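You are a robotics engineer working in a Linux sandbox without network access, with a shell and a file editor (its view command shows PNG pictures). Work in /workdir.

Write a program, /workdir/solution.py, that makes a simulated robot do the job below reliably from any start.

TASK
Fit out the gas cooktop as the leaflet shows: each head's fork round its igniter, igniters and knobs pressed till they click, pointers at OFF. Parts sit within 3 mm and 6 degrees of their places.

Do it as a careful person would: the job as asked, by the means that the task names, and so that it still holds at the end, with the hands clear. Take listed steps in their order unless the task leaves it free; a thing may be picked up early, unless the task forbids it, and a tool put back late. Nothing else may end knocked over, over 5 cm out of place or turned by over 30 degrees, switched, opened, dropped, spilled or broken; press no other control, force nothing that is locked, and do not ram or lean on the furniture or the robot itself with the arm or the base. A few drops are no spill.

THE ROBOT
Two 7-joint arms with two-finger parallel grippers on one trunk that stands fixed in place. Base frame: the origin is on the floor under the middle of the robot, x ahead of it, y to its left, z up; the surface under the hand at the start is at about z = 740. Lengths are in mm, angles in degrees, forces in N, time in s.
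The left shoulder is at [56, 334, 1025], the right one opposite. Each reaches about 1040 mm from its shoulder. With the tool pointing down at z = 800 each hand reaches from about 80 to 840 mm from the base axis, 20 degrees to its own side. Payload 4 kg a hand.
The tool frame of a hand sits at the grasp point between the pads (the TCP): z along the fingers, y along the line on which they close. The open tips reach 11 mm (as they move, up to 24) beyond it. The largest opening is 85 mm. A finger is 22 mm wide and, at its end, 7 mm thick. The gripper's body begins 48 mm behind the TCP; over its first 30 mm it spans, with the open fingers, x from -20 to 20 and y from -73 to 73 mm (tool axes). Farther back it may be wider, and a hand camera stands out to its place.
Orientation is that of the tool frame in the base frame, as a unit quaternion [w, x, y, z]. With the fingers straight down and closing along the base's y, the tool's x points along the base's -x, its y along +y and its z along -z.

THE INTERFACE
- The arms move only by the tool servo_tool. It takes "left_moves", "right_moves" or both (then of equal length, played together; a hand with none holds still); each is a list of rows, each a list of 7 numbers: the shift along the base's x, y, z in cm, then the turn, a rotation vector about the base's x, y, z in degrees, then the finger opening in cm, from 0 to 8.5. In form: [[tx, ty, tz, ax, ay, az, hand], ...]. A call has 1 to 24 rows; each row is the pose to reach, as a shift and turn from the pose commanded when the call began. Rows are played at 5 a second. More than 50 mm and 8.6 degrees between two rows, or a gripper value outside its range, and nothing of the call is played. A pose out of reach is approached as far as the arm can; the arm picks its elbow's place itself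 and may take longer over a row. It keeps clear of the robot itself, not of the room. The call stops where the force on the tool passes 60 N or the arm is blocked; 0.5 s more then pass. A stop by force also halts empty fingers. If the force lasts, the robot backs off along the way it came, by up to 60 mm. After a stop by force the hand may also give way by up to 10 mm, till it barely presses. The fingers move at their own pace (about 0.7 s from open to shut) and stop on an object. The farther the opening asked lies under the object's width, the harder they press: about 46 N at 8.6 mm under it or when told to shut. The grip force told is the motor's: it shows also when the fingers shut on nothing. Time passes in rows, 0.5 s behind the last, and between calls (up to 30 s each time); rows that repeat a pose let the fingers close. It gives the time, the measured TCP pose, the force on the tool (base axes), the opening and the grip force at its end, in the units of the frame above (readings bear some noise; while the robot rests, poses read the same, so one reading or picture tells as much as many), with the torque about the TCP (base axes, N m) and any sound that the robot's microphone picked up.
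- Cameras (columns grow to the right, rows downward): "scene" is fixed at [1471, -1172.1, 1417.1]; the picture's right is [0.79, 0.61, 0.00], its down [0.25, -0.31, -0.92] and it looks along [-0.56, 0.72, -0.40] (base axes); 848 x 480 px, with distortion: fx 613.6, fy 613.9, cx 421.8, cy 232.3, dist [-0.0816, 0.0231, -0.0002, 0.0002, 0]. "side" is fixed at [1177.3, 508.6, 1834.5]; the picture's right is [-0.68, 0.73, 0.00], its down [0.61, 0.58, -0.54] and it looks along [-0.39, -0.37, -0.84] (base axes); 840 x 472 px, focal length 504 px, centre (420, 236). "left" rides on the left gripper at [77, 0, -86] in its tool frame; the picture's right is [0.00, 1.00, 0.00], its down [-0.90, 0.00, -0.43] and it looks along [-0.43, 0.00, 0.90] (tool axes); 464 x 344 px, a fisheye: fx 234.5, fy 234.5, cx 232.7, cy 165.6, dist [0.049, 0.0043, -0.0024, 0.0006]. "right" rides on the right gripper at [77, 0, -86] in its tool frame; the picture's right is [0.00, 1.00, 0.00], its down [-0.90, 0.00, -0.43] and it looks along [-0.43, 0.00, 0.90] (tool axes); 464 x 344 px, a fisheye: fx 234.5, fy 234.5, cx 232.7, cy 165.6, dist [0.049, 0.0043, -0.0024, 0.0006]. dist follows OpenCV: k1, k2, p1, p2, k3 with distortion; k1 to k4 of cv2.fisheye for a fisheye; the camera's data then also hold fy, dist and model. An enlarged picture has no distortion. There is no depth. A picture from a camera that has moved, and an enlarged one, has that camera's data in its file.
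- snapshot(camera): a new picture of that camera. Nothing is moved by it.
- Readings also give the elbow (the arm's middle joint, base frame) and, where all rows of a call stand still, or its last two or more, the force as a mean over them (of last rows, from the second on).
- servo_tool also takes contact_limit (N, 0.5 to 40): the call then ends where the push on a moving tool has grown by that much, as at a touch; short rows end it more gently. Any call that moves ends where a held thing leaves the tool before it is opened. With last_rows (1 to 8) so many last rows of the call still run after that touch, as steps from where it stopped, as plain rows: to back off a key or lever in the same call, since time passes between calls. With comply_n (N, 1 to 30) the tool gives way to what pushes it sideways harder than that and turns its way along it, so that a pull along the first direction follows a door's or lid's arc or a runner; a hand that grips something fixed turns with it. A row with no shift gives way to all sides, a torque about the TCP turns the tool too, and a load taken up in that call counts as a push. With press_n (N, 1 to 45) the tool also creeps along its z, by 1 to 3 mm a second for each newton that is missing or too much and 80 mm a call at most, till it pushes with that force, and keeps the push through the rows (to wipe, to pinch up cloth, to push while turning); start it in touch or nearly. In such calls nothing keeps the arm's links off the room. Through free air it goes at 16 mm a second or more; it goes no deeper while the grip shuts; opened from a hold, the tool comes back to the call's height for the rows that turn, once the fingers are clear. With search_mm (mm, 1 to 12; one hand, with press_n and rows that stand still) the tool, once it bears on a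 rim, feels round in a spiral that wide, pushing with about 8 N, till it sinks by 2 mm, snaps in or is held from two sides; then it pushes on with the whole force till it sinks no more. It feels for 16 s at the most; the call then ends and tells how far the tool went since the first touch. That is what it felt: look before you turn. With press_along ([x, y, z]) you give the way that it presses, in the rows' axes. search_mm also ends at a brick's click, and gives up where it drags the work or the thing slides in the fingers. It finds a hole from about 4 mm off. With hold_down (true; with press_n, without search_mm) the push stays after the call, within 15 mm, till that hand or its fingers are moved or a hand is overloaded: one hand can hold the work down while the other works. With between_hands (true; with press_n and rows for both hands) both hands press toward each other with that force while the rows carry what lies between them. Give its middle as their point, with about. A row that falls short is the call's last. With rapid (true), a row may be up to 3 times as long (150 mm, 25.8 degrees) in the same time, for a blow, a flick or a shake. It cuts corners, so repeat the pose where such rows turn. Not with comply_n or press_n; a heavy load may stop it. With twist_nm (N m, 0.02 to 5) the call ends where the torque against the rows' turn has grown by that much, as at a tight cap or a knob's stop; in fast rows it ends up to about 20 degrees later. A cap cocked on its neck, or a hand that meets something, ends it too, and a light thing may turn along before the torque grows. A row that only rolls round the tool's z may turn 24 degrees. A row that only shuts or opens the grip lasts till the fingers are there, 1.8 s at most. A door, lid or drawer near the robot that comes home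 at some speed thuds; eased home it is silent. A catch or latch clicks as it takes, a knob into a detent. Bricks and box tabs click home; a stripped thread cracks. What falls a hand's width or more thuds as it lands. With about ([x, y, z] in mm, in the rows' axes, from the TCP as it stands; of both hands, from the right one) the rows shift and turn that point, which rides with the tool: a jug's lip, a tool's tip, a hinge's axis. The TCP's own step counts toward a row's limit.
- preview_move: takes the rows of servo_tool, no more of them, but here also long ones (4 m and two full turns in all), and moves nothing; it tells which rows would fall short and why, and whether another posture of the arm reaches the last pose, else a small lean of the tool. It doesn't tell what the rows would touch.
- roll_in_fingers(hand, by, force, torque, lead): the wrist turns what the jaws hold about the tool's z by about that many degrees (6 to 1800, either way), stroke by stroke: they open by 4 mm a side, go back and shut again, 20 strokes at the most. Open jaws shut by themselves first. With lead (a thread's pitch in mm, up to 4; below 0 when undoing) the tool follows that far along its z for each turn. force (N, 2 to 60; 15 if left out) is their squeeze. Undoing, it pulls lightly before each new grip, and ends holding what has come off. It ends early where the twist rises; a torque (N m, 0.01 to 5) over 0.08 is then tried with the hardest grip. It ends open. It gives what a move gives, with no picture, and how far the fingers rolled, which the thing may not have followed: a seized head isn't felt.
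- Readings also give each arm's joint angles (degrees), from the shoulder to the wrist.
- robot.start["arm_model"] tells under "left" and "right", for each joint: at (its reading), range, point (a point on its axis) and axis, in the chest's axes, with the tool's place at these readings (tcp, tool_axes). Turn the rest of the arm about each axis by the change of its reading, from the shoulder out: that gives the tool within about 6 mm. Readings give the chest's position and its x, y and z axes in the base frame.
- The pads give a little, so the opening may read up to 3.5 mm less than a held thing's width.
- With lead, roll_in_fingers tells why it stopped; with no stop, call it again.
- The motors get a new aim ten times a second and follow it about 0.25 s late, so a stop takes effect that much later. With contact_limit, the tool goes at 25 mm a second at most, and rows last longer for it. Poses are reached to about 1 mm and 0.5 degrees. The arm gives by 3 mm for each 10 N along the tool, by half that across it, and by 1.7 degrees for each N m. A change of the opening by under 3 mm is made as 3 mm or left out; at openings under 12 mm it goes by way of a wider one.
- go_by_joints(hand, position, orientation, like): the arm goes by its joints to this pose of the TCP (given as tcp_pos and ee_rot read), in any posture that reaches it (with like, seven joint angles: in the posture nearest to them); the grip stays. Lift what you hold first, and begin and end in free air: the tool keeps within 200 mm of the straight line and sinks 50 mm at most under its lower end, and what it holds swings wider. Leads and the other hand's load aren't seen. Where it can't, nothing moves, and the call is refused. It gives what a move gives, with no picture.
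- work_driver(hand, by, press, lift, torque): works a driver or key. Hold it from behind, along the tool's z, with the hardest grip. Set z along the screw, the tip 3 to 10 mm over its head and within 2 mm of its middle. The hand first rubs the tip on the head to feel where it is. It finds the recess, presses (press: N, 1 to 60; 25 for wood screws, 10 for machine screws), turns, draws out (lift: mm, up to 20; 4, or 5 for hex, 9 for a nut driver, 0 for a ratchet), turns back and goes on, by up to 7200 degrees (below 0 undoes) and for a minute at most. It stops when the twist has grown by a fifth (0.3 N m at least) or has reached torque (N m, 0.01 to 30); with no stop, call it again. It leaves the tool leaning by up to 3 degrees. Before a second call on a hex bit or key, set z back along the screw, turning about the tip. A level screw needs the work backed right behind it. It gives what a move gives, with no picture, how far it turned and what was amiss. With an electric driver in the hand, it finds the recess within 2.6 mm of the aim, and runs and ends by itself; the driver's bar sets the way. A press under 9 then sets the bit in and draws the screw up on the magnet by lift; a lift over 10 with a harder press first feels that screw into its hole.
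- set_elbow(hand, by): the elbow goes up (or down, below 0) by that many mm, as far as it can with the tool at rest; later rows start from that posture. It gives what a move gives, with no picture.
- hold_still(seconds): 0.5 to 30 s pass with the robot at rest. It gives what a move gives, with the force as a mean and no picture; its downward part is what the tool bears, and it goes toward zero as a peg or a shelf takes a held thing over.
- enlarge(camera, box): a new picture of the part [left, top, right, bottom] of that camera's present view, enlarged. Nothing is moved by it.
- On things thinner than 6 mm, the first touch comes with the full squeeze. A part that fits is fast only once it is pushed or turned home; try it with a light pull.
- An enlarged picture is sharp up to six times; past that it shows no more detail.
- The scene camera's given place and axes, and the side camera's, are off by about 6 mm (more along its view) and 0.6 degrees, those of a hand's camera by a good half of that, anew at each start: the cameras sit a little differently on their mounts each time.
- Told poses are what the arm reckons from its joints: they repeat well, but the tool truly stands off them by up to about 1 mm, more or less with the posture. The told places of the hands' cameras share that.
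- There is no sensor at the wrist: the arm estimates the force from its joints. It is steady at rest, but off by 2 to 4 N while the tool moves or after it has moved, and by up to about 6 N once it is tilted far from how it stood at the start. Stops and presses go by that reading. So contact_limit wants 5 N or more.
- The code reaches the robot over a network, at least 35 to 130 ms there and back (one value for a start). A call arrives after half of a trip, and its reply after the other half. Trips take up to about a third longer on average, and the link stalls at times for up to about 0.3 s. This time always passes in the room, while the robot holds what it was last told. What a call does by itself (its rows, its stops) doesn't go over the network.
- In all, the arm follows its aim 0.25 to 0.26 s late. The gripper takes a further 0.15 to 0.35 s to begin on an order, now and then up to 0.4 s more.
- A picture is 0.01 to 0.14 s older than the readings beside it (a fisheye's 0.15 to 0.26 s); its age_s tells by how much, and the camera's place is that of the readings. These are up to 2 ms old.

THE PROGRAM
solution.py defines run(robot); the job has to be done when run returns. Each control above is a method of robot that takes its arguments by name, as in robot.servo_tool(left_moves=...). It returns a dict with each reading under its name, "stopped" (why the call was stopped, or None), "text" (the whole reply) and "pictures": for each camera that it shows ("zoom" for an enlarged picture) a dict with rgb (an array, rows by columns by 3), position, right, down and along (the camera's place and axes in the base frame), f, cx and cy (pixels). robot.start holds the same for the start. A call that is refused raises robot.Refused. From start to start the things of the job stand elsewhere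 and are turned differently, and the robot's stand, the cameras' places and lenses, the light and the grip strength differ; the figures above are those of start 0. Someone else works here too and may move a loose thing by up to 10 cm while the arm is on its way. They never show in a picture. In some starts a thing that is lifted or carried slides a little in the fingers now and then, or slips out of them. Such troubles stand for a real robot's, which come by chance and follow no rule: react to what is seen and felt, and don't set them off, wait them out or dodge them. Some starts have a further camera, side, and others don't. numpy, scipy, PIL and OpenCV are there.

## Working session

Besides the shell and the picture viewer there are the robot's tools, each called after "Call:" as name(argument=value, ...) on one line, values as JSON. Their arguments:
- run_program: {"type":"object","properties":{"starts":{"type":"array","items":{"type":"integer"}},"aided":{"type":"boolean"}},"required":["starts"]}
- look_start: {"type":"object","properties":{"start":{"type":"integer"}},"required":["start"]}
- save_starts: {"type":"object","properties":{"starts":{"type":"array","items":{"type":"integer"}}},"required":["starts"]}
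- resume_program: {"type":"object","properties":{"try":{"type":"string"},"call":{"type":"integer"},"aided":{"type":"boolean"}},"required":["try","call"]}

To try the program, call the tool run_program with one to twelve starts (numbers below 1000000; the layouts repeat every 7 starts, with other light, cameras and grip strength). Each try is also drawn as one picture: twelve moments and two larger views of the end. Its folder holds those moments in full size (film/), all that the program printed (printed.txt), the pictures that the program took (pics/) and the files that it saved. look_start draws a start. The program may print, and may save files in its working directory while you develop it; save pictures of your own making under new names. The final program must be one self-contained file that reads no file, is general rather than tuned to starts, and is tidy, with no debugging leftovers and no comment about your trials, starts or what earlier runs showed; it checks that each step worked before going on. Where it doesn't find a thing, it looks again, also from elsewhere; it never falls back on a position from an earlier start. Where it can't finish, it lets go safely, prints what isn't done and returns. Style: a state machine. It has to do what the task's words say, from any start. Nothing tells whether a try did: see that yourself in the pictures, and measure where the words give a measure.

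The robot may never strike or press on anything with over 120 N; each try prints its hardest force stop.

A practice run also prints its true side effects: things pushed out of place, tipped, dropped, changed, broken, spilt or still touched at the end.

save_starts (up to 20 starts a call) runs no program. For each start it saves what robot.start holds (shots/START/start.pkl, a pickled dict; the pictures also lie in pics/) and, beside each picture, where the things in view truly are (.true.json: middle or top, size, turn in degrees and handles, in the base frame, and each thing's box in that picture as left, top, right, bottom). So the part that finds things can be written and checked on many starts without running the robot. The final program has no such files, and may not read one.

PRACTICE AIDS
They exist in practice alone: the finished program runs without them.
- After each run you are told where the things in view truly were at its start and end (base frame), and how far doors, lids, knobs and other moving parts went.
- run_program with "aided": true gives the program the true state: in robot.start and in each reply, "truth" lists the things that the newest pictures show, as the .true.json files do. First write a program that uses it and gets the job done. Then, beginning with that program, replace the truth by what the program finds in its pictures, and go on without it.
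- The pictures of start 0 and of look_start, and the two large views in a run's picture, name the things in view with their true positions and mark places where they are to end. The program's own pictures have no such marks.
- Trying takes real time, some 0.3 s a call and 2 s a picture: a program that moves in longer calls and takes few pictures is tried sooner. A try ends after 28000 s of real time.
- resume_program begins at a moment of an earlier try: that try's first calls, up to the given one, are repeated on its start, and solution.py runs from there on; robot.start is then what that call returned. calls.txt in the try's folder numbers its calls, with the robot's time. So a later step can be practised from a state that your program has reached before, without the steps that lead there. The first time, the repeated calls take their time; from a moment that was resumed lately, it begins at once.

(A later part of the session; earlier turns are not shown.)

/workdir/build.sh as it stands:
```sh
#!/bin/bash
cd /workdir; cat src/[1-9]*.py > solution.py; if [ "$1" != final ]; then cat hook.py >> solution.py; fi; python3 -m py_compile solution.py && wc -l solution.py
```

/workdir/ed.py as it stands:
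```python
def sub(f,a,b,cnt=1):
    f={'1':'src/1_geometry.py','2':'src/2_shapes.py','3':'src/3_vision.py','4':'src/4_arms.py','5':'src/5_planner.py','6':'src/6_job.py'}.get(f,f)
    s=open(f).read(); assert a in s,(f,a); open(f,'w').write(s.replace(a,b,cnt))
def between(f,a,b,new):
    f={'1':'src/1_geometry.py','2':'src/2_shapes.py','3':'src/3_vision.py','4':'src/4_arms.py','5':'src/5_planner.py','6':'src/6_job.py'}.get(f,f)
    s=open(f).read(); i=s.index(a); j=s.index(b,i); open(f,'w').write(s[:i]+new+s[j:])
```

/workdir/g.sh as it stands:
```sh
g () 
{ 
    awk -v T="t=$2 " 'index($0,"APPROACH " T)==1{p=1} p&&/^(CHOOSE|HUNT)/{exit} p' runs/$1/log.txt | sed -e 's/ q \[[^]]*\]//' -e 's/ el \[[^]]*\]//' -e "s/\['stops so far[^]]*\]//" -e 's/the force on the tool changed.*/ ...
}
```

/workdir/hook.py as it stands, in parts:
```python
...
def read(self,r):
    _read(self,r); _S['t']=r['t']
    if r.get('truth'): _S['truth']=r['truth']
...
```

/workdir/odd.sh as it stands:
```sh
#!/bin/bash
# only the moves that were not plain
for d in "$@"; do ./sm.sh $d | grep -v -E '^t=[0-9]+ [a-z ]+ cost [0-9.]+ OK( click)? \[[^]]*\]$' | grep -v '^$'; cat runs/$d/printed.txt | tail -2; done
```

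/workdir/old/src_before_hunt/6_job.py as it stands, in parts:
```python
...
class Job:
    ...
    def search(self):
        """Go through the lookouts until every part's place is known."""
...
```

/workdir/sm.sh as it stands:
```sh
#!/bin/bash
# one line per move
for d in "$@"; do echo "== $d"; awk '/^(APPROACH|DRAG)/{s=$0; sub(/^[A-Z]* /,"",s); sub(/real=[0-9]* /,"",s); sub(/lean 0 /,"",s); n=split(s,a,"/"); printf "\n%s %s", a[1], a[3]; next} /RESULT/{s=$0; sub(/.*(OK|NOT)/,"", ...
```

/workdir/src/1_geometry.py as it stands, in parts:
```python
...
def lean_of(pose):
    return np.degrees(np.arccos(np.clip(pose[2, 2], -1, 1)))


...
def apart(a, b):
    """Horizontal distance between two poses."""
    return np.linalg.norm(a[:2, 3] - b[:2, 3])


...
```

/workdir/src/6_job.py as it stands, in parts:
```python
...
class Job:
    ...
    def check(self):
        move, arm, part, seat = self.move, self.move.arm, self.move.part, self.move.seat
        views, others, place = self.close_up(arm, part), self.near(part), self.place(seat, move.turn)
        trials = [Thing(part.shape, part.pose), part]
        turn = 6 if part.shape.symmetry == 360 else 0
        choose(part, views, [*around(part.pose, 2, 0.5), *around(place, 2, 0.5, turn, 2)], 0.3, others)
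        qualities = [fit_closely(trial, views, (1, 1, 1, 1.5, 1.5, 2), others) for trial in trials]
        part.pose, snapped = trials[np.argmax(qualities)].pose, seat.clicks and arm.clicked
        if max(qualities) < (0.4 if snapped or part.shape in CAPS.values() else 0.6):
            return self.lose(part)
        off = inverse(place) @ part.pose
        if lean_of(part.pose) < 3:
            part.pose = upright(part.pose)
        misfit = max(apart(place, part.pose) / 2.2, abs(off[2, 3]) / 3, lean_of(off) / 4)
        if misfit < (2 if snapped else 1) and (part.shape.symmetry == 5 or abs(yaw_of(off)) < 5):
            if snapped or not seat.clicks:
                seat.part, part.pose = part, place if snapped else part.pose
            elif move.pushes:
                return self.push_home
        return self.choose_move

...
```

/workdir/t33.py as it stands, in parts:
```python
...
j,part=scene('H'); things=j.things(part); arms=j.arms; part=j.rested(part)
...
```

```bash
cd /workdir; ./odd.sh $(ls runs | grep ^026) | grep -v -e "PUSH OK click" -e ^REPORT -e "^The cooktop" | cut -c1-150; grep -c leant runs/026*/log.txt | grep -v ":0"; grep -n -B14 -A8 "passed 60\|over 60\|force.*60" runs/026_start120/log.txt | head -40 | sed -e 's/ q \[[^]]*\]//' -e 's/ el \[[^]]*\]//' -e "s/\['stops so far[^]]*\]//" -e 's/the force on the tool changed.*/touch/' -e "s/'press_along': \[0, 0, -1\], //" | tr -s ' ' | cut -c1-240
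```

```text
== 026_start116
t=765 wok ring left cost 0.3 probe NOT [-0.7 0.5 1.3 1.5 4.2]
t=806 wok ring right lean 4 cost 0.1 OK [-0.1 -0. -0.7 -0.3 0. ]
== 026_start117
t=171 large head right cost 1.2 probe OK [0.1 0.6 0.3 1.5 0. ]
t=724 wok ring left cost 0.2 SLIP PUT_BACK FORGET(wok) insp+
== 026_start118
== 026_start119
== 026_start120
== 026_start121
t=330 small cap left cost 2.5 PUT_BACK FORGET(small) insp+
== 026_start122
t=180 large head right cost 0.2 PUT_BACK FORGET(large) insp+
== 026_start123
t=236 small head right cost 2.6 SLIP heldF PUT_BACK FORGET(small) insp+
t=296 small head right lean 1 cost 2.2 OK [ 0.1 -0.2 -0.9 0.4 0. ]
t=738 medium grate right cost 0.4 FORGET(grate) insp+
== 026_start124
t=280 flame ring left cost 2.0 PUT_BACK FORGET(flame) insp+
t=343 flame ring left lean 1 cost 2.0 OK [ 0.8 -0.2 1.3 -0. 0. ]
t=640 medium knob right cost 1.9 probe OK click [0. 0. 0. 0. 0.]
== 026_start125
t=216 medium head right cost 0.2 PUT_BACK FORGET(medium) insp+
t=271 medium head right lean 1 cost 5.2 OK [-0.4 0.8 0. -0.8 0. ]
== 026_start126
== 026_start127
570- #356 553.1 r n8 [ 806.2 -161. 886.4] h22 t21 err [-2.4 -0.7 -3.2] 0.3 F [-1.4, 1.5, 1.3] w 45.2 0.0 
571-CHECK t=553 real=723
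572- fit176 knob v[129] q0.58 [ 815.1 -157.7 793. 86.9 1.2] 
573- fit177 knob v[129] q0.75 [ 814.4 -156.9 797.2 86.2 2.2] 
574- fit178 knob v[129] q0.96 [ 814. -156.9 791.8 89.9 0.2] 
575- RESULT large knob NOT [-0.3 0.2 2.6 -0.1 0. ]
576-PUSH_HOME t=553 real=724
577- #358 554.7 r n1 [ 806.1 -161.1 886.3] h22 t21 err [ 1.3 -0.7 -0. ] 0.1 F [-1.4, 1.5, 1.3] w 4.3 0.0 
578- #359 556.3 r n5 [ 814.6 -156.9 860. ] h22 t20 err [-0.3 -0.3 0.8] 0.3 F [0.1, 1.7, 0.7] w 4.3 0.0 
579- #360 557.7 r n4 [ 814.9 -156.7 849. ] h23 t20 err [-0. -0.1 -1.2] 0.6 F [-1.6, 0.7, 0.2] w 4.3 0.1 
580- #361 559.3 r n5 {'contact_limit': 8} [ 815.8 -156.4 843.4] h22 t20 err [0.9 0.2 2.2] 0.4 F [-0.6, 2.2, 2.9] w 1.3 0.0 
581- #362 561.5 r n8 {'press_n': 25, 'comply_n': 2} [ 815.7 -156.1 843.1] h22 t21 err [-0.1 0.3 -0.3] 0.4 F [-4.4, 1.7, 24.2] w 0.7 0.5 
582- #363 563.1 r n5 {'press_n': 3, 'comply_n': 2} [ 812.8 -157.1 843.5] h22 t20 err [-2.9 -1. 0.4] 1.0 F [0.8, 1.8, 5.1] w 1.3 1.2 
583- #364 565.2 r n8 {'press_n': 35, 'comply_n': 2} [ 811.9 -156.7 842.3] h22 t21 err [-0.9 0.4 -1.2] 1.6 F [-5.6, -0.1, 33.7] w 1.3 1.0 
584: #365 565.9 r n5 {'press_n': 3, 'comply_n': 2} [ 812.5 -158.2 842.4] h22 t21 err [ 0.6 -1.5 0.1] 0.3 F [-0.8, -0.4, 3.5] w 4.3 0.0 snap stopped in row 1 (right hand): the force on the tool passed its limit at 60 N (the readings are from
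585- #366 567.5 r n5 [ 814.4 -155.6 861.8] h22 t20 err [-0.5 1. -1.4] 0.2 F [-1.4, 2.7, 0.2] w 5.3 0.1 
586- #367 569.0 r n5 [ 808.7 -159. 886.9] h22 t20 err [ 0.7 0.2 -0.1] 0.3 F [-0.5, 1.9, -0.9] w 44.6 0.1 
587-CHECK t=569 real=749
588- fit179 knob v[130] q0.95 [ 814.2 -156.9 790.6 90.1 0.3] 
589- fit180 knob v[130] q0.95 [ 814.2 -156.9 790.6 90. 0.3] 
590- RESULT large knob OK click [0. 0. 0. 0. 0.]
591-CHOOSE_MOVE t=569 real=750
592-APPROACH t=569 real=750 large grate / grate / right lean 0 cost 0.2
```

```bash
cd /workdir && . ./g.sh; W=150 g 026_start116 765 44 | grep -v "^[A-Z_]* t="; grep -h "RESULT wok" runs/02[236]*/log.txt | tr -s ' ' | cut -c17- | tr '\n' ';'
```

```text
 #495 769.5 l n16 [709.6 497.3 842. ] h35 t10 err [-0.5 0.7 -0. ] 0.4 F [0.9, 0.0, -0.6] w 17.6 0.0 
 fit236 wok ring v[170] q0.89 [682.8 542.1 738.8 104.6 0. ] 
 #497 771.5 l n6 [710.1 496.2 802.6] h34 t10 err [-1.2 0. -0.2] 0.4 F [0.5, -0.2, -0.1] w 17.6 0.1 
 #498 772.9 l n4 [711.3 496.2 792.4] h35 t10 err [ 0. 0. -0.4] 0.3 F [0.8, -0.1, 1.5] w 17.6 0.0 
 #499 774.5 l n5 {'contact_limit': 8} [711.9 496.2 773.6] h35 t10 err [0.6 0. 0.3] 0.2 F [0.0, 0.5, 0.6] w 17.6 0.1 
 #500 775.9 l n1 [711.4 496.4 773.8] h35 t10 err [-0.5 0.2 0.2] 0.2 F [0.4, 0.5, 0.8] w 8.1 50.8 
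 #501 778.1 l n8 [711.5 496.2 793.5] h34 t10 err [0.2 0. 0.2] 0.2 F [0.9, -0.3, -3.4] w 8.1 51.3 
 fit237 wok ring v[171] q0.94 [683.9 542.3 758.3 103.2 0.5] 
 held True [ 0.11 -0.04 -0.56 0.32 0.13 -1.16]
 #503 779.7 l n3 [711.4 496.1 853.2] h34 t10 err [-0.9 -0.1 -0.2] 0.1 F [0.3, 0.2, -3.2] w 8.1 51.2 
 #505 787.9 l n33 [ 571.1 -135.7 902.9] h-65 t10 err [-0.5 -0.2 -0.1] 0.1 F [0.8, 1.7, -3.4] w 8.1 51.3 
 fit238 wok ring v[172] q0.83 [ 622. -115.6 868.1 4.1 0.1] 
 held True [ 0.17 0.01 -0.77 0.29 0.27 -1.12]
 fit239 cooktop v[173] q0.91 [689.1 -4.5 786.8 94.1 0. ] 
 fit240 grate v[173] q0.94 [ 622.2 -115.2 786.4 94.2 0.1] 
 #508 789.7 l n4 [ 571.8 -134.9 902.7] h-65 t10 err [ 0. 0.6 -0.7] 0.1 F [0.8, 1.2, -3.5] w 8.1 50.6 
 #509 791.2 l n4 [ 571.4 -135.5 887.2] h-65 t10 err [-0.4 -0. 0.4] 0.1 F [0.9, 0.7, -4.3] w 8.1 50.7 
 #510 792.8 l n4 [ 571.9 -135.6 878.7] h-65 t10 err [ 0.1 -0.1 -0.1] 0.2 F [1.8, 1.7, -3.5] w 8.1 51.1 
 fit241 wok ring v[174] q0.84 [ 622.8 -115.5 841. 4.3 0.9] 
 held True [ 0.09 -0.25 -3.54 -0.71 0.43 -0.95]
 #512 794.7 l n6 {'contact_limit': 8} [ 571.9 -135.9 873.7] h-65 t10 err [ 0.2 -0.2 5.3] 0.2 F [0.1, 0.4, 2.4] w 8.1 50.9 
 #513 797.0 l n8 {'press_n': 8, 'comply_n': 2} [ 571.8 -135.9 873.6] h-65 t10 err [-0.1 0. -0.1] 0.2 F [-0.1, 0.5, 3.6] w 8.1 51.0 
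 #514 798.6 l n5 {'press_n': 3, 'comply_n': 2} [ 571.4 -135.2 873.6] h-65 t10 err [-0.4 0.7 0. ] 0.2 F [0.6, 0.9, 1.2] w 8.1 51.0 
 #515 802.9 l n3 {'press_n': 10, 'search_mm': 4} [ 568.4 -135. 866.9] h-66 t11 err [-3. 0.2 -6.7] 3.3 F [-0.1, 1.0, -2.1] w 8.1 50.3 stopped in row 3 
 #516 803.9 l n1 [ 568.5 -135. 867. ] h-66 t11 err [0.1 0. 0.1] 0.0 F [0.6, 0.9, -0.5] w 17.1 0.1 
 #517 806.1 l n8 [ 569.3 -135.3 936.8] h-66 t11 err [ 0.8 -0.3 -0.2] 0.0 F [0.4, -0.2, -1.0] w 17.1 0.0 
 fit242 wok ring v[175] q0.79 [ 621.1 -114.2 833.8 3.3 3.8] 
 fit243 wok ring v[175] q0.84 [ 621.1 -114.2 833.7 5.6 4.2] 
 fit244 wok ring v[175] q0.58 [ 621.3 -113. 832.9 3.8 3.6] 
 fit245 wok ring v[175] q0.85 [ 621.1 -114.2 833.7 5.6 4.2] 
 RESULT wok ring NOT [-0.7 0.5 1.3 1.5 4.2]
 OK [ 0.6 -0. -1.8 -0.7 0. ]; OK [ 0. 0.4 -1.5 0. 0. ]; OK [ 0.4 -0.1 -1.5 -0.7 0. ]; OK [ 0.9 0.1 -1.1 0.5 0. ]; OK [-0.4 -0.5 -1. -1. 0. ]; OK [ 0.6 -0.1 -0.5 -0.4 0. ]; OK [ 0.1 -1.1 -1. 0.6 0. ]; OK [ 1. -0.6 -1.8 -0.8 0. ]; OK [-0.5 -0.8 -1.1 0. 0. ]; NOT [ 2.2 -0.8 1.2 0.3 3.3]; OK [ 1.4 0.4 -1.5 -0.6 0. ]; OK [ 0.4 -0. -0.9 0.5 0. ]; OK [ 0.9 -0.2 -1.3 0.9 0. ]; OK [ 1.3 -0.6 -1. 0.5 0. ]; OK [ 0.6 0.3 -1.3 -0.4 0. ]; OK [ 0.3 -0.1 -1.2 -0.3 0. ]; OK [-1. -1.3 -1.2 0.1 0. ]; NOT [-0.7 0.5 1.3 1.5 4.2]; OK [-0.1 -0. -0.7 -0.3 0. ]; OK [ 0.5 0.5 -1.6 -0.3 0. ]; OK [ 0.4 -0.2 -0.9 0.3 0. ]; OK [ 0.9 -0.2 -1. -0. 0. ]; OK [ 1.4 -0.3 -0.9 0.5 0. ]; OK [ 0. -0.5 -1.1 -0.2 0. ]; OK [-0.4 -0.9 -0.8 -0.2 0. ]; OK [ 0.6 -0.5 -1.3 -0.1 0. ]; OK [ 0.5 -0.1 -1.3 0.2 0. ]; OK [-0.4 -0.1 -1. 0.1 0. ]; OK [ 0.8 -0.6 -1.5 0.6 0. ]; OK [-0.3 -0.7 -0.4 -0.1 0. ];
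```

```bash
cd /workdir && cat > t58.py <<'E'
import re,glob,collections,numpy as np
Q=collections.defaultdict(list)
for f in sorted(glob.glob('runs/02[2-9]*/log.txt')+glob.glob('runs/03*/log.txt')):
    L=open(f).read().split('\n')
    for i,l in enumerate(L):
        if 'RESULT' in l and 'relay' not in l and 'click' not in l:
            F=[];j=i-1
            while 'fit' in L[j]: m=re.search(r'fit\d+ (.*?) v\[.*q([\d.]+) \[([^\]]*)\]',L[j]); F.append((float(m[2]),m[1],float(m[3].split()[-1]))); j-=1
            q,n,lean=max(F); r=[float(x) for x in re.search(r'\[([^\]]*)\]',l)[1].split()]
            n=n if 'ring' in n else n.split()[-1]
            Q[n,' OK ' in l].append((np.hypot(*r[:2]),r[2],r[3],lean,q,f[5:-8]))
for k,v in sorted(Q.items()):
    a=np.array([x[:5] for x in v]); print(k,len(v),'xy',np.sort(a[:,0])[-3:].round(1),'z',np.sort(a[:,1])[[0,-min(3,len(a)),-min(2,len(a)),-1]],'yaw',np.abs(a[:,2]).max(),'lean',np.sort(a[:,3])[-6:])
E
python3 t58.py
```

```text
('cap', True) 110 xy [1.6 1.7 1.7] z [-1.3  0.7  0.9  1. ] yaw 0.5 lean [1.9 2.1 2.2 2.2 4.9 5.5]
('flame ring', True) 37 xy [1.5 1.8 2. ] z [0.6 2.1 2.1 2.2] yaw 0.5 lean [1.2 1.2 1.2 1.3 1.3 1.4]
('grate', True) 92 xy [1.4 1.4 1.5] z [-0.7  0.3  0.5  0.5] yaw 0.4 lean [0.3 0.3 0.3 0.3 0.3 0.3]
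('head', True) 113 xy [0.9 0.9 1. ] z [-1.2  0.7  0.7  1.1] yaw 4.2 lean [1.4 1.4 1.4 1.5 1.8 2.3]
('knob', False) 56 xy [0.7 0.7 0.8] z [-0.6  2.4  2.6  2.6] yaw 0.7 lean [1.2 1.3 1.3 1.5 1.6 2. ]
('wok ring', False) 7 xy [2.4 2.6 3.1] z [-2.1  1.3  1.3  1.3] yaw 1.6 lean [0.2 0.3 3.3 3.7 4.2 4.5]
('wok ring', True) 36 xy [1.5 1.6 1.9] z [-1.8 -0.5 -0.4  2.7] yaw 1.0 lean [0.4 0.4 0.5 0.6 0.6 1.4]
```

```bash
cd /workdir && python3 - <<'E'
from ed import *
sub('6','''        misfit = max(apart(place, part.pose) / 2.2, abs(off[2, 3]) / 3, lean_of(off) / 4)
''','''        most_lean = min(120 / part.shape.size, 4)
        misfit = max(apart(place, part.pose) / 2.2, abs(off[2, 3]) / 3, lean_of(off) / most_lean)
''')
E
./build.sh; mkdir -p old/src_027; cp src/* old/src_027/
```

```text
2039 solution.py
```

Call:
run_program(starts=[200,201,202,203,204,205,206,207,208,209,210,211])

```text
start 200: the program ran to its end; ended at 811 s after 522 calls; force stops 0; side effects: none; picture: runs/027_start200/film.png
truly, at the start (base frame, mm): gas cooktop middle [689.0, -4.0, 772.0], turned 94.0 degrees; large burner head middle [790.0, -299.0, 746.0], turned 67.0 degrees; large burner cap middle [455.0, -300.0, 746.0], turned 90.0 degrees; pan grate middle [769.0, -465.0, 766.0], turned 84.0 degrees; medium burner head middle [678.0, -313.0, 746.0], turned 109.0 degrees; medium burner cap middle [624.0, 306.0, 746.0], turned 81.0 degrees; pan grate middle [493.0, -469.0, 766.0], turned 83.0 degrees; small burner head middle [586.0, -303.0, 746.0], turned 94.0 degrees; small burner cap middle [445.0, 297.0, 746.0], turned 78.0 degrees; pan grate middle [489.0, 478.0, 766.0], turned 96.0 degrees; flame ring middle [699.0, 395.0, 747.0], turned 86.0 degrees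; wok ring middle [683.0, 542.0, 752.0], turned 104.0 degrees; igniter middle [785.0, 275.0, 763.0], turned 90.0 degrees; burner knob middle [856.0, 340.0, 752.0], turned 74.0 degrees; igniter middle [740.0, 275.0, 763.0], turned 90.0 degrees; burner knob middle [773.0, 422.0, 752.0], turned 90.0 degrees
truly, at the end (base frame, mm): gas cooktop middle [689.0, -4.0, 772.0], turned 94.0 degrees; large burner head middle [613.0, -116.0, 800.0], turned 94.0 degrees; large burner cap middle [622.0, -115.0, 815.0], turned 95.0 degrees; pan grate middle [622.0, -115.0, 812.0], turned 94.0 degrees; medium burner head middle [563.0, 92.0, 800.0], turned 93.0 degrees; medium burner cap middle [571.0, 92.0, 807.0], turned 70.0 degrees; pan grate middle [571.0, 92.0, 812.0], turned 94.0 degrees; small burner head middle [763.0, 106.0, 800.0], turned 94.0 degrees; small burner cap middle [772.0, 107.0, 807.0], turned 122.0 degrees; pan grate middle [772.0, 106.0, 812.0], turned 94.0 degrees; flame ring middle [622.0, -115.0, 807.0], turned 50.0 degrees; wok ring middle [623.0, -115.0, 844.0], turned 4.0 degrees; igniter middle [738.0, 104.0, 804.0], turned 76.0 degrees; burner knob middle [856.0, -100.0, 803.0], turned 94.0 degrees; igniter middle [579.0, -118.0, 804.0], turned 55.0 degrees; burner knob middle [852.0, -39.0, 803.0], turned 93.0 degrees
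The cooktop is fitted out.

start 201: the program ran to its end; ended at 1042 s after 585 calls; force stops 0; side effects: none; picture: runs/027_start201/film.png
truly, at the start (base frame, mm): gas cooktop middle [689.0, -13.0, 772.0], turned 89.0 degrees; large burner head middle [825.0, -297.0, 746.0], turned 103.0 degrees; large burner cap middle [510.0, -312.0, 746.0], turned 92.0 degrees; pan grate middle [737.0, -451.0, 766.0], turned 86.0 degrees; medium burner head middle [692.0, -293.0, 746.0], turned 59.0 degrees; medium burner cap middle [611.0, 289.0, 746.0], turned 81.0 degrees; pan grate middle [509.0, -492.0, 766.0], turned 90.0 degrees; small burner head middle [595.0, -304.0, 746.0], turned 93.0 degrees; small burner cap middle [500.0, 277.0, 746.0], turned 105.0 degrees; pan grate middle [506.0, 469.0, 766.0], turned 123.0 degrees; flame ring middle [691.0, 398.0, 747.0], turned 102.0 degrees; wok ring middle [705.0, 530.0, 752.0], turned 90.0 degrees; igniter middle [785.0, 275.0, 763.0], turned 90.0 degrees; burner knob middle [869.0, 291.0, 752.0], turned 89.0 degrees; igniter middle [740.0, 275.0, 763.0], turned 90.0 degrees; burner knob middle [774.0, 344.0, 752.0], turned 84.0 degrees
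truly, at the end (base frame, mm): gas cooktop middle [689.0, -13.0, 772.0], turned 89.0 degrees; large burner head middle [604.0, -117.0, 800.0], turned 89.0 degrees; large burner cap middle [612.0, -117.0, 815.0], turned 117.0 degrees; pan grate middle [580.0, 93.0, 812.0], turned 89.0 degrees; medium burner head middle [572.0, 94.0, 800.0], turned 90.0 degrees; medium burner cap middle [580.0, 93.0, 807.0], turned 50.0 degrees; pan grate middle [611.0, -117.0, 812.0], turned 89.0 degrees; small burner head middle [772.0, 91.0, 800.0], turned 89.0 degrees; small burner cap middle [780.0, 91.0, 807.0], turned 149.0 degrees; pan grate middle [781.0, 90.0, 812.0], turned 89.0 degrees; flame ring middle [613.0, -117.0, 807.0], turned 58.0 degrees; wok ring middle [612.0, -116.0, 844.0], turned -1.0 degrees; igniter middle [747.0, 91.0, 804.0], turned 75.0 degrees; burner knob middle [848.0, -62.0, 803.0], turned 89.0 degrees; igniter middle [569.0, -117.0, 804.0], turned 56.0 degrees; burner knob middle [847.0, -124.0, 803.0], turned 89.0 degrees
The cooktop is fitted out.

start 202: the program ran to its end; ended at 742 s after 469 calls; force stops 0; side effects: none; picture: runs/027_start202/film.png
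truly, at the start (base frame, mm): gas cooktop middle [692.0, -5.0, 772.0], turned 94.0 degrees; large burner head middle [781.0, -295.0, 746.0], turned 84.0 degrees; large burner cap middle [481.0, -295.0, 746.0], turned 101.0 degrees; pan grate middle [764.0, -466.0, 766.0], turned 69.0 degrees; medium burner head middle [683.0, -290.0, 746.0], turned 81.0 degrees; medium burner cap middle [639.0, 282.0, 746.0], turned 98.0 degrees; pan grate middle [466.0, -464.0, 766.0], turned 71.0 degrees; small burner head middle [583.0, -281.0, 746.0], turned 95.0 degrees; small burner cap middle [563.0, 305.0, 746.0], turned 73.0 degrees; pan grate middle [513.0, 445.0, 766.0], turned 93.0 degrees; flame ring middle [682.0, 372.0, 747.0], turned 62.0 degrees; wok ring middle [698.0, 537.0, 752.0], turned 90.0 degrees; igniter middle [785.0, 275.0, 763.0], turned 90.0 degrees; burner knob middle [896.0, 294.0, 752.0], turned 77.0 degrees; igniter middle [740.0, 275.0, 763.0], turned 90.0 degrees; burner knob middle [768.0, 405.0, 752.0], turned 119.0 degrees
truly, at the end (base frame, mm): gas cooktop middle [692.0, -5.0, 772.0], turned 94.0 degrees; large burner head middle [616.0, -115.0, 800.0], turned 93.0 degrees; large burner cap middle [624.0, -115.0, 815.0], turned 100.0 degrees; pan grate middle [624.0, -114.0, 812.0], turned 94.0 degrees; medium burner head middle [566.0, 92.0, 800.0], turned 94.0 degrees; medium burner cap middle [575.0, 92.0, 807.0], turned 92.0 degrees; pan grate middle [575.0, 93.0, 812.0], turned 94.0 degrees; small burner head middle [766.0, 106.0, 800.0], turned 94.0 degrees; small burner cap middle [774.0, 107.0, 807.0], turned 102.0 degrees; pan grate middle [775.0, 107.0, 812.0], turned 94.0 degrees; flame ring middle [624.0, -115.0, 807.0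], turned 21.0 degrees; wok ring middle [625.0, -114.0, 844.0], turned 4.0 degrees; igniter middle [741.0, 104.0, 804.0], turned 80.0 degrees; burner knob middle [855.0, -39.0, 803.0], turned 94.0 degrees; igniter middle [537.0, 90.0, 804.0], turned 70.0 degrees; burner knob middle [863.0, -163.0, 803.0], turned 94.0 degrees
The cooktop is fitted out.

start 203: the program ran to its end; ended at 860 s after 506 calls; force stops 0; side effects: none; picture: runs/027_start203/film.png
truly, at the start (base frame, mm): gas cooktop middle [657.0, -15.0, 772.0], turned 88.0 degrees; large burner head middle [782.0, -295.0, 746.0], turned 94.0 degrees; large burner cap middle [490.0, -304.0, 746.0], turned 82.0 degrees; pan grate middle [820.0, -466.0, 766.0], turned 65.0 degrees; medium burner head middle [683.0, -296.0, 746.0], turned 101.0 degrees; medium burner cap middle [635.0, 284.0, 746.0], turned 75.0 degrees; pan grate middle [552.0, -503.0, 766.0], turned 100.0 degrees; small burner head middle [577.0, -328.0, 746.0], turned 95.0 degrees; small burner cap middle [484.0, 268.0, 746.0], turned 57.0 degrees; pan grate middle [510.0, 477.0, 766.0], turned 102.0 degrees; flame ring middle [725.0, 337.0, 747.0], turned 86.0 degrees; wok ring middle [696.0, 563.0, 752.0], turned 89.0 degrees; igniter middle [785.0, 275.0, 763.0], turned 90.0 degrees; burner knob middle [868.0, 309.0, 752.0], turned 93.0 degrees; igniter middle [740.0, 275.0, 763.0], turned 90.0 degrees; burner knob middle [903.0, 394.0, 752.0], turned 86.0 degrees
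truly, at the end (base frame, mm): gas cooktop middle [657.0, -15.0, 772.0], turned 88.0 degrees; large burner head middle [570.0, -118.0, 800.0], turned 89.0 degrees; large burner cap middle [579.0, -117.0, 815.0], turned 61.0 degrees; pan grate middle [580.0, -117.0, 812.0], turned 88.0 degrees; medium burner head middle [541.0, 93.0, 800.0], turned 89.0 degrees; medium burner cap middle [550.0, 93.0, 807.0], turned 53.0 degrees; pan grate middle [550.0, 93.0, 812.0], turned 88.0 degrees; small burner head middle [741.0, 87.0, 800.0], turned 88.0 degrees; small burner cap middle [749.0, 87.0, 807.0], turned 89.0 degrees; pan grate middle [750.0, 88.0, 812.0], turned 88.0 degrees; flame ring middle [579.0, -118.0, 807.0], turned 35.0 degrees; wok ring middle [580.0, -117.0, 844.0], turned -2.0 degrees; igniter middle [536.0, -116.0, 804.0], turned 53.0 degrees; burner knob middle [815.0, -66.0, 803.0], turned 87.0 degrees; igniter middle [512.0, 94.0, 804.0], turned 70.0 degrees; burner knob middle [813.0, -128.0, 803.0], turned 88.0 degrees
The cooktop is fitted out.

start 204: the program ran to its end; ended at 760 s after 470 calls; force stops 0; side effects: none; picture: runs/027_start204/film.png
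truly, at the start (base frame, mm): gas cooktop middle [655.0, 12.0, 772.0], turned 90.0 degrees; large burner head middle [805.0, -306.0, 746.0], turned 78.0 degrees; large burner cap middle [412.0, -279.0, 746.0], turned 80.0 degrees; pan grate middle [769.0, -488.0, 766.0], turned 79.0 degrees; medium burner head middle [682.0, -275.0, 746.0], turned 87.0 degrees; medium burner cap middle [608.0, 322.0, 746.0], turned 74.0 degrees; pan grate middle [478.0, -460.0, 766.0], turned 98.0 degrees; small burner head middle [581.0, -260.0, 746.0], turned 95.0 degrees; small burner cap middle [514.0, 290.0, 746.0], turned 106.0 degrees; pan grate middle [450.0, 458.0, 766.0], turned 90.0 degrees; flame ring middle [693.0, 380.0, 747.0], turned 97.0 degrees; wok ring middle [664.0, 495.0, 752.0], turned 85.0 degrees; igniter middle [785.0, 275.0, 763.0], turned 90.0 degrees; burner knob middle [909.0, 331.0, 752.0], turned 88.0 degrees; igniter middle [740.0, 275.0, 763.0], turned 90.0 degrees; burner knob middle [786.0, 337.0, 752.0], turned 92.0 degrees
truly, at the end (base frame, mm): gas cooktop middle [655.0, 12.0, 772.0], turned 90.0 degrees; large burner head middle [572.0, -93.0, 800.0], turned 90.0 degrees; large burner cap middle [581.0, -93.0, 815.0], turned 110.0 degrees; pan grate middle [581.0, -93.0, 812.0], turned 90.0 degrees; medium burner head middle [537.0, 118.0, 800.0], turned 90.0 degrees; medium burner cap middle [546.0, 117.0, 807.0], turned 48.0 degrees; pan grate middle [545.0, 117.0, 812.0], turned 90.0 degrees; small burner head middle [737.0, 118.0, 800.0], turned 90.0 degrees; small burner cap middle [745.0, 118.0, 807.0], turned 126.0 degrees; pan grate middle [745.0, 118.0, 812.0], turned 90.0 degrees; flame ring middle [581.0, -94.0, 807.0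], turned 57.0 degrees; wok ring middle [581.0, -93.0, 844.0], turned 0.0 degrees; igniter middle [712.0, 117.0, 804.0], turned 76.0 degrees; burner knob middle [815.0, -95.0, 803.0], turned 89.0 degrees; igniter middle [537.0, -93.0, 804.0], turned 56.0 degrees; burner knob middle [815.0, -33.0, 803.0], turned 91.0 degrees
The cooktop is fitted out.

start 205: the program ran to its end; ended at 811 s after 507 calls; force stops 0; side effects: none; picture: runs/027_start205/film.png
truly, at the start (base frame, mm): gas cooktop middle [666.0, -10.0, 772.0], turned 90.0 degrees; large burner head middle [783.0, -316.0, 746.0], turned 81.0 degrees; large burner cap middle [419.0, -288.0, 746.0], turned 97.0 degrees; pan grate middle [779.0, -477.0, 766.0], turned 79.0 degrees; medium burner head middle [679.0, -315.0, 746.0], turned 83.0 degrees; medium burner cap middle [631.0, 280.0, 746.0], turned 82.0 degrees; pan grate middle [478.0, -443.0, 766.0], turned 96.0 degrees; small burner head middle [564.0, -283.0, 746.0], turned 104.0 degrees; small burner cap middle [454.0, 258.0, 746.0], turned 91.0 degrees; pan grate middle [484.0, 453.0, 766.0], turned 93.0 degrees; flame ring middle [707.0, 362.0, 747.0], turned 88.0 degrees; wok ring middle [696.0, 489.0, 752.0], turned 96.0 degrees; igniter middle [785.0, 275.0, 763.0], turned 90.0 degrees; burner knob middle [914.0, 274.0, 752.0], turned 81.0 degrees; igniter middle [740.0, 275.0, 763.0], turned 90.0 degrees; burner knob middle [857.0, 432.0, 752.0], turned 88.0 degrees
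truly, at the end (base frame, mm): gas cooktop middle [666.0, -10.0, 772.0], turned 90.0 degrees; large burner head middle [583.0, -115.0, 801.0], turned 90.0 degrees; large burner cap middle [591.0, -116.0, 816.0], turned -162.0 degrees; pan grate middle [592.0, -115.0, 812.0], turned 90.0 degrees; medium burner head middle [547.0, 94.0, 800.0], turned 90.0 degrees; medium burner cap middle [555.0, 93.0, 807.0], turned 81.0 degrees; pan grate middle [555.0, 94.0, 812.0], turned 90.0 degrees; small burner head middle [747.0, 95.0, 800.0], turned 90.0 degrees; small burner cap middle [755.0, 95.0, 807.0], turned 144.0 degrees; pan grate middle [756.0, 95.0, 812.0], turned 90.0 degrees; flame ring middle [591.0, -115.0, 808.0], turned 29.0 degrees; wok ring middle [591.0, -116.0, 844.0], turned 0.0 degrees; igniter middle [517.0, 94.0, 804.0], turned 67.0 degrees; burner knob middle [826.0, -55.0, 803.0], turned 90.0 degrees; igniter middle [722.0, 95.0, 804.0], turned 77.0 degrees; burner knob middle [827.0, -179.0, 803.0], turned 92.0 degrees
The cooktop is fitted out.

start 206: the program ran to its end; ended at 763 s after 484 calls; force stops 0; side effects: none; picture: runs/027_start206/film.png
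truly, at the start (base frame, mm): gas cooktop middle [678.0, -9.0, 772.0], turned 85.0 degrees; large burner head middle [776.0, -307.0, 746.0], turned 95.0 degrees; large burner cap middle [468.0, -312.0, 746.0], turned 65.0 degrees; pan grate middle [748.0, -468.0, 766.0], turned 80.0 degrees; medium burner head middle [680.0, -287.0, 746.0], turned 91.0 degrees; medium burner cap middle [608.0, 303.0, 746.0], turned 84.0 degrees; pan grate middle [468.0, -485.0, 766.0], turned 95.0 degrees; small burner head middle [592.0, -313.0, 746.0], turned 106.0 degrees; small burner cap middle [501.0, 280.0, 746.0], turned 79.0 degrees; pan grate middle [493.0, 461.0, 766.0], turned 75.0 degrees; flame ring middle [666.0, 394.0, 747.0], turned 79.0 degrees; wok ring middle [693.0, 551.0, 752.0], turned 88.0 degrees; igniter middle [785.0, 275.0, 763.0], turned 90.0 degrees; burner knob middle [808.0, 335.0, 752.0], turned 63.0 degrees; igniter middle [740.0, 275.0, 763.0], turned 90.0 degrees; burner knob middle [884.0, 367.0, 752.0], turned 77.0 degrees
truly, at the end (base frame, mm): gas cooktop middle [678.0, -9.0, 772.0], turned 85.0 degrees; large burner head middle [587.0, -106.0, 800.0], turned 85.0 degrees; large burner cap middle [595.0, -107.0, 815.0], turned 66.0 degrees; pan grate middle [577.0, 105.0, 812.0], turned 85.0 degrees; medium burner head middle [569.0, 106.0, 801.0], turned 85.0 degrees; medium burner cap middle [577.0, 105.0, 808.0], turned 65.0 degrees; pan grate middle [594.0, -106.0, 812.0], turned 85.0 degrees; small burner head middle [768.0, 90.0, 800.0], turned 85.0 degrees; small burner cap middle [777.0, 89.0, 807.0], turned 119.0 degrees; pan grate middle [777.0, 89.0, 812.0], turned 85.0 degrees; flame ring middle [596.0, -107.0, 807.0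], turned 35.0 degrees; wok ring middle [594.0, -107.0, 844.0], turned -5.0 degrees; igniter middle [743.0, 91.0, 804.0], turned 76.0 degrees; burner knob middle [824.0, -191.0, 803.0], turned 85.0 degrees; igniter middle [552.0, -104.0, 804.0], turned 57.0 degrees; burner knob middle [834.0, -67.0, 803.0], turned 85.0 degrees
The cooktop is fitted out.

start 207: the program ran to its end; ended at 1151 s after 659 calls; force stops 0; side effects: none; picture: runs/027_start207/film.png
truly, at the start (base frame, mm): gas cooktop middle [689.0, -4.0, 772.0], turned 94.0 degrees; large burner head middle [790.0, -299.0, 746.0], turned 67.0 degrees; large burner cap middle [455.0, -300.0, 746.0], turned 90.0 degrees; pan grate middle [769.0, -465.0, 766.0], turned 84.0 degrees; medium burner head middle [678.0, -313.0, 746.0], turned 109.0 degrees; medium burner cap middle [624.0, 306.0, 746.0], turned 81.0 degrees; pan grate middle [493.0, -469.0, 766.0], turned 83.0 degrees; small burner head middle [586.0, -303.0, 746.0], turned 94.0 degrees; small burner cap middle [445.0, 297.0, 746.0], turned 78.0 degrees; pan grate middle [489.0, 478.0, 766.0], turned 96.0 degrees; flame ring middle [699.0, 395.0, 747.0], turned 86.0 degrees; wok ring middle [683.0, 542.0, 752.0], turned 104.0 degrees; igniter middle [785.0, 275.0, 763.0], turned 90.0 degrees; burner knob middle [856.0, 340.0, 752.0], turned 74.0 degrees; igniter middle [740.0, 275.0, 763.0], turned 90.0 degrees; burner knob middle [773.0, 422.0, 752.0], turned 90.0 degrees
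truly, at the end (base frame, mm): gas cooktop middle [689.0, -4.0, 772.0], turned 94.0 degrees; large burner head middle [613.0, -115.0, 800.0], turned 94.0 degrees; large burner cap middle [622.0, -115.0, 815.0], turned 109.0 degrees; pan grate middle [622.0, -114.0, 812.0], turned 94.0 degrees; medium burner head middle [563.0, 92.0, 800.0], turned 93.0 degrees; medium burner cap middle [572.0, 93.0, 807.0], turned 64.0 degrees; pan grate middle [571.0, 92.0, 812.0], turned 94.0 degrees; small burner head middle [763.0, 106.0, 800.0], turned 94.0 degrees; small burner cap middle [771.0, 107.0, 807.0], turned 151.0 degrees; pan grate middle [770.0, 106.0, 812.0], turned 94.0 degrees; flame ring middle [621.0, -115.0, 807.0], turned 85.0 degrees; wok ring middle [623.0, -114.0, 844.0], turned 4.0 degrees; igniter middle [738.0, 104.0, 804.0], turned 76.0 degrees; burner knob middle [861.0, -162.0, 803.0], turned 94.0 degrees; igniter middle [533.0, 89.0, 804.0], turned 71.0 degrees; burner knob middle [852.0, -39.0, 803.0], turned 94.0 degrees
The cooktop is fitted out.

start 208: the program ran to its end; ended at 1032 s after 577 calls; force stops 0; side effects: none; picture: runs/027_start208/film.png
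truly, at the start (base frame, mm): gas cooktop middle [689.0, -13.0, 772.0], turned 89.0 degrees; large burner head middle [825.0, -297.0, 746.0], turned 103.0 degrees; large burner cap middle [510.0, -312.0, 746.0], turned 92.0 degrees; pan grate middle [737.0, -451.0, 766.0], turned 86.0 degrees; medium burner head middle [692.0, -293.0, 746.0], turned 59.0 degrees; medium burner cap middle [611.0, 289.0, 746.0], turned 81.0 degrees; pan grate middle [509.0, -492.0, 766.0], turned 90.0 degrees; small burner head middle [595.0, -304.0, 746.0], turned 93.0 degrees; small burner cap middle [500.0, 277.0, 746.0], turned 105.0 degrees; pan grate middle [506.0, 469.0, 766.0], turned 123.0 degrees; flame ring middle [691.0, 398.0, 747.0], turned 102.0 degrees; wok ring middle [705.0, 530.0, 752.0], turned 90.0 degrees; igniter middle [785.0, 275.0, 763.0], turned 90.0 degrees; burner knob middle [869.0, 291.0, 752.0], turned 89.0 degrees; igniter middle [740.0, 275.0, 763.0], turned 90.0 degrees; burner knob middle [774.0, 344.0, 752.0], turned 84.0 degrees
truly, at the end (base frame, mm): gas cooktop middle [689.0, -13.0, 772.0], turned 89.0 degrees; large burner head middle [604.0, -117.0, 800.0], turned 89.0 degrees; large burner cap middle [612.0, -117.0, 815.0], turned 105.0 degrees; pan grate middle [581.0, 93.0, 812.0], turned 89.0 degrees; medium burner head middle [572.0, 93.0, 800.0], turned 90.0 degrees; medium burner cap middle [581.0, 93.0, 807.0], turned 65.0 degrees; pan grate middle [612.0, -118.0, 812.0], turned 89.0 degrees; small burner head middle [772.0, 90.0, 800.0], turned 89.0 degrees; small burner cap middle [780.0, 90.0, 807.0], turned 146.0 degrees; pan grate middle [781.0, 90.0, 812.0], turned 89.0 degrees; flame ring middle [612.0, -117.0, 807.0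], turned 57.0 degrees; wok ring middle [612.0, -118.0, 844.0], turned 0.0 degrees; igniter middle [747.0, 91.0, 804.0], turned 79.0 degrees; burner knob middle [848.0, -62.0, 803.0], turned 89.0 degrees; igniter middle [569.0, -117.0, 804.0], turned 55.0 degrees; burner knob middle [846.0, -186.0, 803.0], turned 89.0 degrees
The cooktop is fitted out.

start 209: the program ran to its end; ended at 1003 s after 564 calls; force stops 0; side effects: none; picture: runs/027_start209/film.png
truly, at the start (base frame, mm): gas cooktop middle [692.0, -5.0, 772.0], turned 94.0 degrees; large burner head middle [781.0, -295.0, 746.0], turned 84.0 degrees; large burner cap middle [481.0, -295.0, 746.0], turned 101.0 degrees; pan grate middle [764.0, -466.0, 766.0], turned 69.0 degrees; medium burner head middle [683.0, -290.0, 746.0], turned 81.0 degrees; medium burner cap middle [639.0, 282.0, 746.0], turned 98.0 degrees; pan grate middle [466.0, -464.0, 766.0], turned 71.0 degrees; small burner head middle [583.0, -281.0, 746.0], turned 95.0 degrees; small burner cap middle [563.0, 305.0, 746.0], turned 73.0 degrees; pan grate middle [513.0, 445.0, 766.0], turned 93.0 degrees; flame ring middle [682.0, 372.0, 747.0], turned 62.0 degrees; wok ring middle [698.0, 537.0, 752.0], turned 90.0 degrees; igniter middle [785.0, 275.0, 763.0], turned 90.0 degrees; burner knob middle [896.0, 294.0, 752.0], turned 77.0 degrees; igniter middle [740.0, 275.0, 763.0], turned 90.0 degrees; burner knob middle [768.0, 405.0, 752.0], turned 119.0 degrees
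truly, at the end (base frame, mm): gas cooktop middle [692.0, -5.0, 772.0], turned 94.0 degrees; large burner head middle [616.0, -115.0, 800.0], turned 95.0 degrees; large burner cap middle [624.0, -114.0, 815.0], turned 93.0 degrees; pan grate middle [625.0, -115.0, 812.0], turned 94.0 degrees; medium burner head middle [566.0, 92.0, 800.0], turned 94.0 degrees; medium burner cap middle [575.0, 92.0, 807.0], turned 102.0 degrees; pan grate middle [574.0, 92.0, 812.0], turned 94.0 degrees; small burner head middle [765.0, 106.0, 800.0], turned 94.0 degrees; small burner cap middle [774.0, 107.0, 807.0], turned 87.0 degrees; pan grate middle [774.0, 107.0, 812.0], turned 94.0 degrees; flame ring middle [624.0, -114.0, 807.0], turned 16.0 degrees; wok ring middle [625.0, -114.0, 844.0], turned 4.0 degrees; igniter middle [741.0, 104.0, 804.0], turned 74.0 degrees; burner knob middle [855.0, -39.0, 803.0], turned 94.0 degrees; igniter middle [582.0, -118.0, 804.0], turned 59.0 degrees; burner knob middle [863.0, -163.0, 803.0], turned 95.0 degrees
The cooktop is fitted out.

start 210: the program ran to its end; ended at 791 s after 487 calls; force stops 0; side effects: none; picture: runs/027_start210/film.png
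truly, at the start (base frame, mm): gas cooktop middle [657.0, -15.0, 772.0], turned 88.0 degrees; large burner head middle [782.0, -295.0, 746.0], turned 94.0 degrees; large burner cap middle [490.0, -304.0, 746.0], turned 82.0 degrees; pan grate middle [820.0, -466.0, 766.0], turned 65.0 degrees; medium burner head middle [683.0, -296.0, 746.0], turned 101.0 degrees; medium burner cap middle [635.0, 284.0, 746.0], turned 75.0 degrees; pan grate middle [552.0, -503.0, 766.0], turned 100.0 degrees; small burner head middle [577.0, -328.0, 746.0], turned 95.0 degrees; small burner cap middle [484.0, 268.0, 746.0], turned 57.0 degrees; pan grate middle [510.0, 477.0, 766.0], turned 102.0 degrees; flame ring middle [725.0, 337.0, 747.0], turned 86.0 degrees; wok ring middle [696.0, 563.0, 752.0], turned 89.0 degrees; igniter middle [785.0, 275.0, 763.0], turned 90.0 degrees; burner knob middle [868.0, 309.0, 752.0], turned 93.0 degrees; igniter middle [740.0, 275.0, 763.0], turned 90.0 degrees; burner knob middle [903.0, 394.0, 752.0], turned 86.0 degrees
truly, at the end (base frame, mm): gas cooktop middle [657.0, -15.0, 772.0], turned 88.0 degrees; large burner head middle [570.0, -117.0, 800.0], turned 89.0 degrees; large burner cap middle [579.0, -118.0, 815.0], turned 60.0 degrees; pan grate middle [579.0, -117.0, 812.0], turned 88.0 degrees; medium burner head middle [541.0, 93.0, 800.0], turned 88.0 degrees; medium burner cap middle [549.0, 93.0, 807.0], turned 57.0 degrees; pan grate middle [550.0, 93.0, 812.0], turned 88.0 degrees; small burner head middle [741.0, 88.0, 800.0], turned 88.0 degrees; small burner cap middle [749.0, 88.0, 807.0], turned 81.0 degrees; pan grate middle [750.0, 87.0, 812.0], turned 88.0 degrees; flame ring middle [579.0, -118.0, 807.0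], turned 84.0 degrees; wok ring middle [579.0, -118.0, 844.0], turned -1.0 degrees; igniter middle [717.0, 88.0, 804.0], turned 75.0 degrees; burner knob middle [815.0, -66.0, 803.0], turned 89.0 degrees; igniter middle [536.0, -116.0, 804.0], turned 55.0 degrees; burner knob middle [813.0, -128.0, 803.0], turned 88.0 degrees
The cooktop is fitted out.

start 211: the program ran to its end; ended at 827 s after 496 calls; force stops 0; side effects: none; picture: runs/027_start211/film.png
truly, at the start (base frame, mm): gas cooktop middle [655.0, 12.0, 772.0], turned 90.0 degrees; large burner head middle [805.0, -306.0, 746.0], turned 78.0 degrees; large burner cap middle [412.0, -279.0, 746.0], turned 80.0 degrees; pan grate middle [769.0, -488.0, 766.0], turned 79.0 degrees; medium burner head middle [682.0, -275.0, 746.0], turned 87.0 degrees; medium burner cap middle [608.0, 322.0, 746.0], turned 74.0 degrees; pan grate middle [478.0, -460.0, 766.0], turned 98.0 degrees; small burner head middle [581.0, -260.0, 746.0], turned 95.0 degrees; small burner cap middle [514.0, 290.0, 746.0], turned 106.0 degrees; pan grate middle [450.0, 458.0, 766.0], turned 90.0 degrees; flame ring middle [693.0, 380.0, 747.0], turned 97.0 degrees; wok ring middle [664.0, 495.0, 752.0], turned 85.0 degrees; igniter middle [785.0, 275.0, 763.0], turned 90.0 degrees; burner knob middle [909.0, 331.0, 752.0], turned 88.0 degrees; igniter middle [740.0, 275.0, 763.0], turned 90.0 degrees; burner knob middle [786.0, 337.0, 752.0], turned 92.0 degrees
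truly, at the end (base frame, mm): gas cooktop middle [655.0, 12.0, 772.0], turned 90.0 degrees; large burner head middle [572.0, -93.0, 801.0], turned 92.0 degrees; large burner cap middle [580.0, -92.0, 816.0], turned 116.0 degrees; pan grate middle [580.0, -93.0, 812.0], turned 90.0 degrees; medium burner head middle [537.0, 118.0, 800.0], turned 89.0 degrees; medium burner cap middle [545.0, 118.0, 807.0], turned 54.0 degrees; pan grate middle [545.0, 118.0, 812.0], turned 90.0 degrees; small burner head middle [737.0, 118.0, 800.0], turned 90.0 degrees; small burner cap middle [746.0, 118.0, 807.0], turned 131.0 degrees; pan grate middle [745.0, 118.0, 812.0], turned 90.0 degrees; flame ring middle [580.0, -92.0, 808.0], turned 52.0 degrees; wok ring middle [581.0, -92.0, 844.0], turned 0.0 degrees; igniter middle [712.0, 117.0, 804.0], turned 77.0 degrees; burner knob middle [815.0, -95.0, 803.0], turned 90.0 degrees; igniter middle [537.0, -93.0, 804.0], turned 57.0 degrees; burner knob middle [815.0, -33.0, 803.0], turned 90.0 degrees
The cooktop is fitted out.
```

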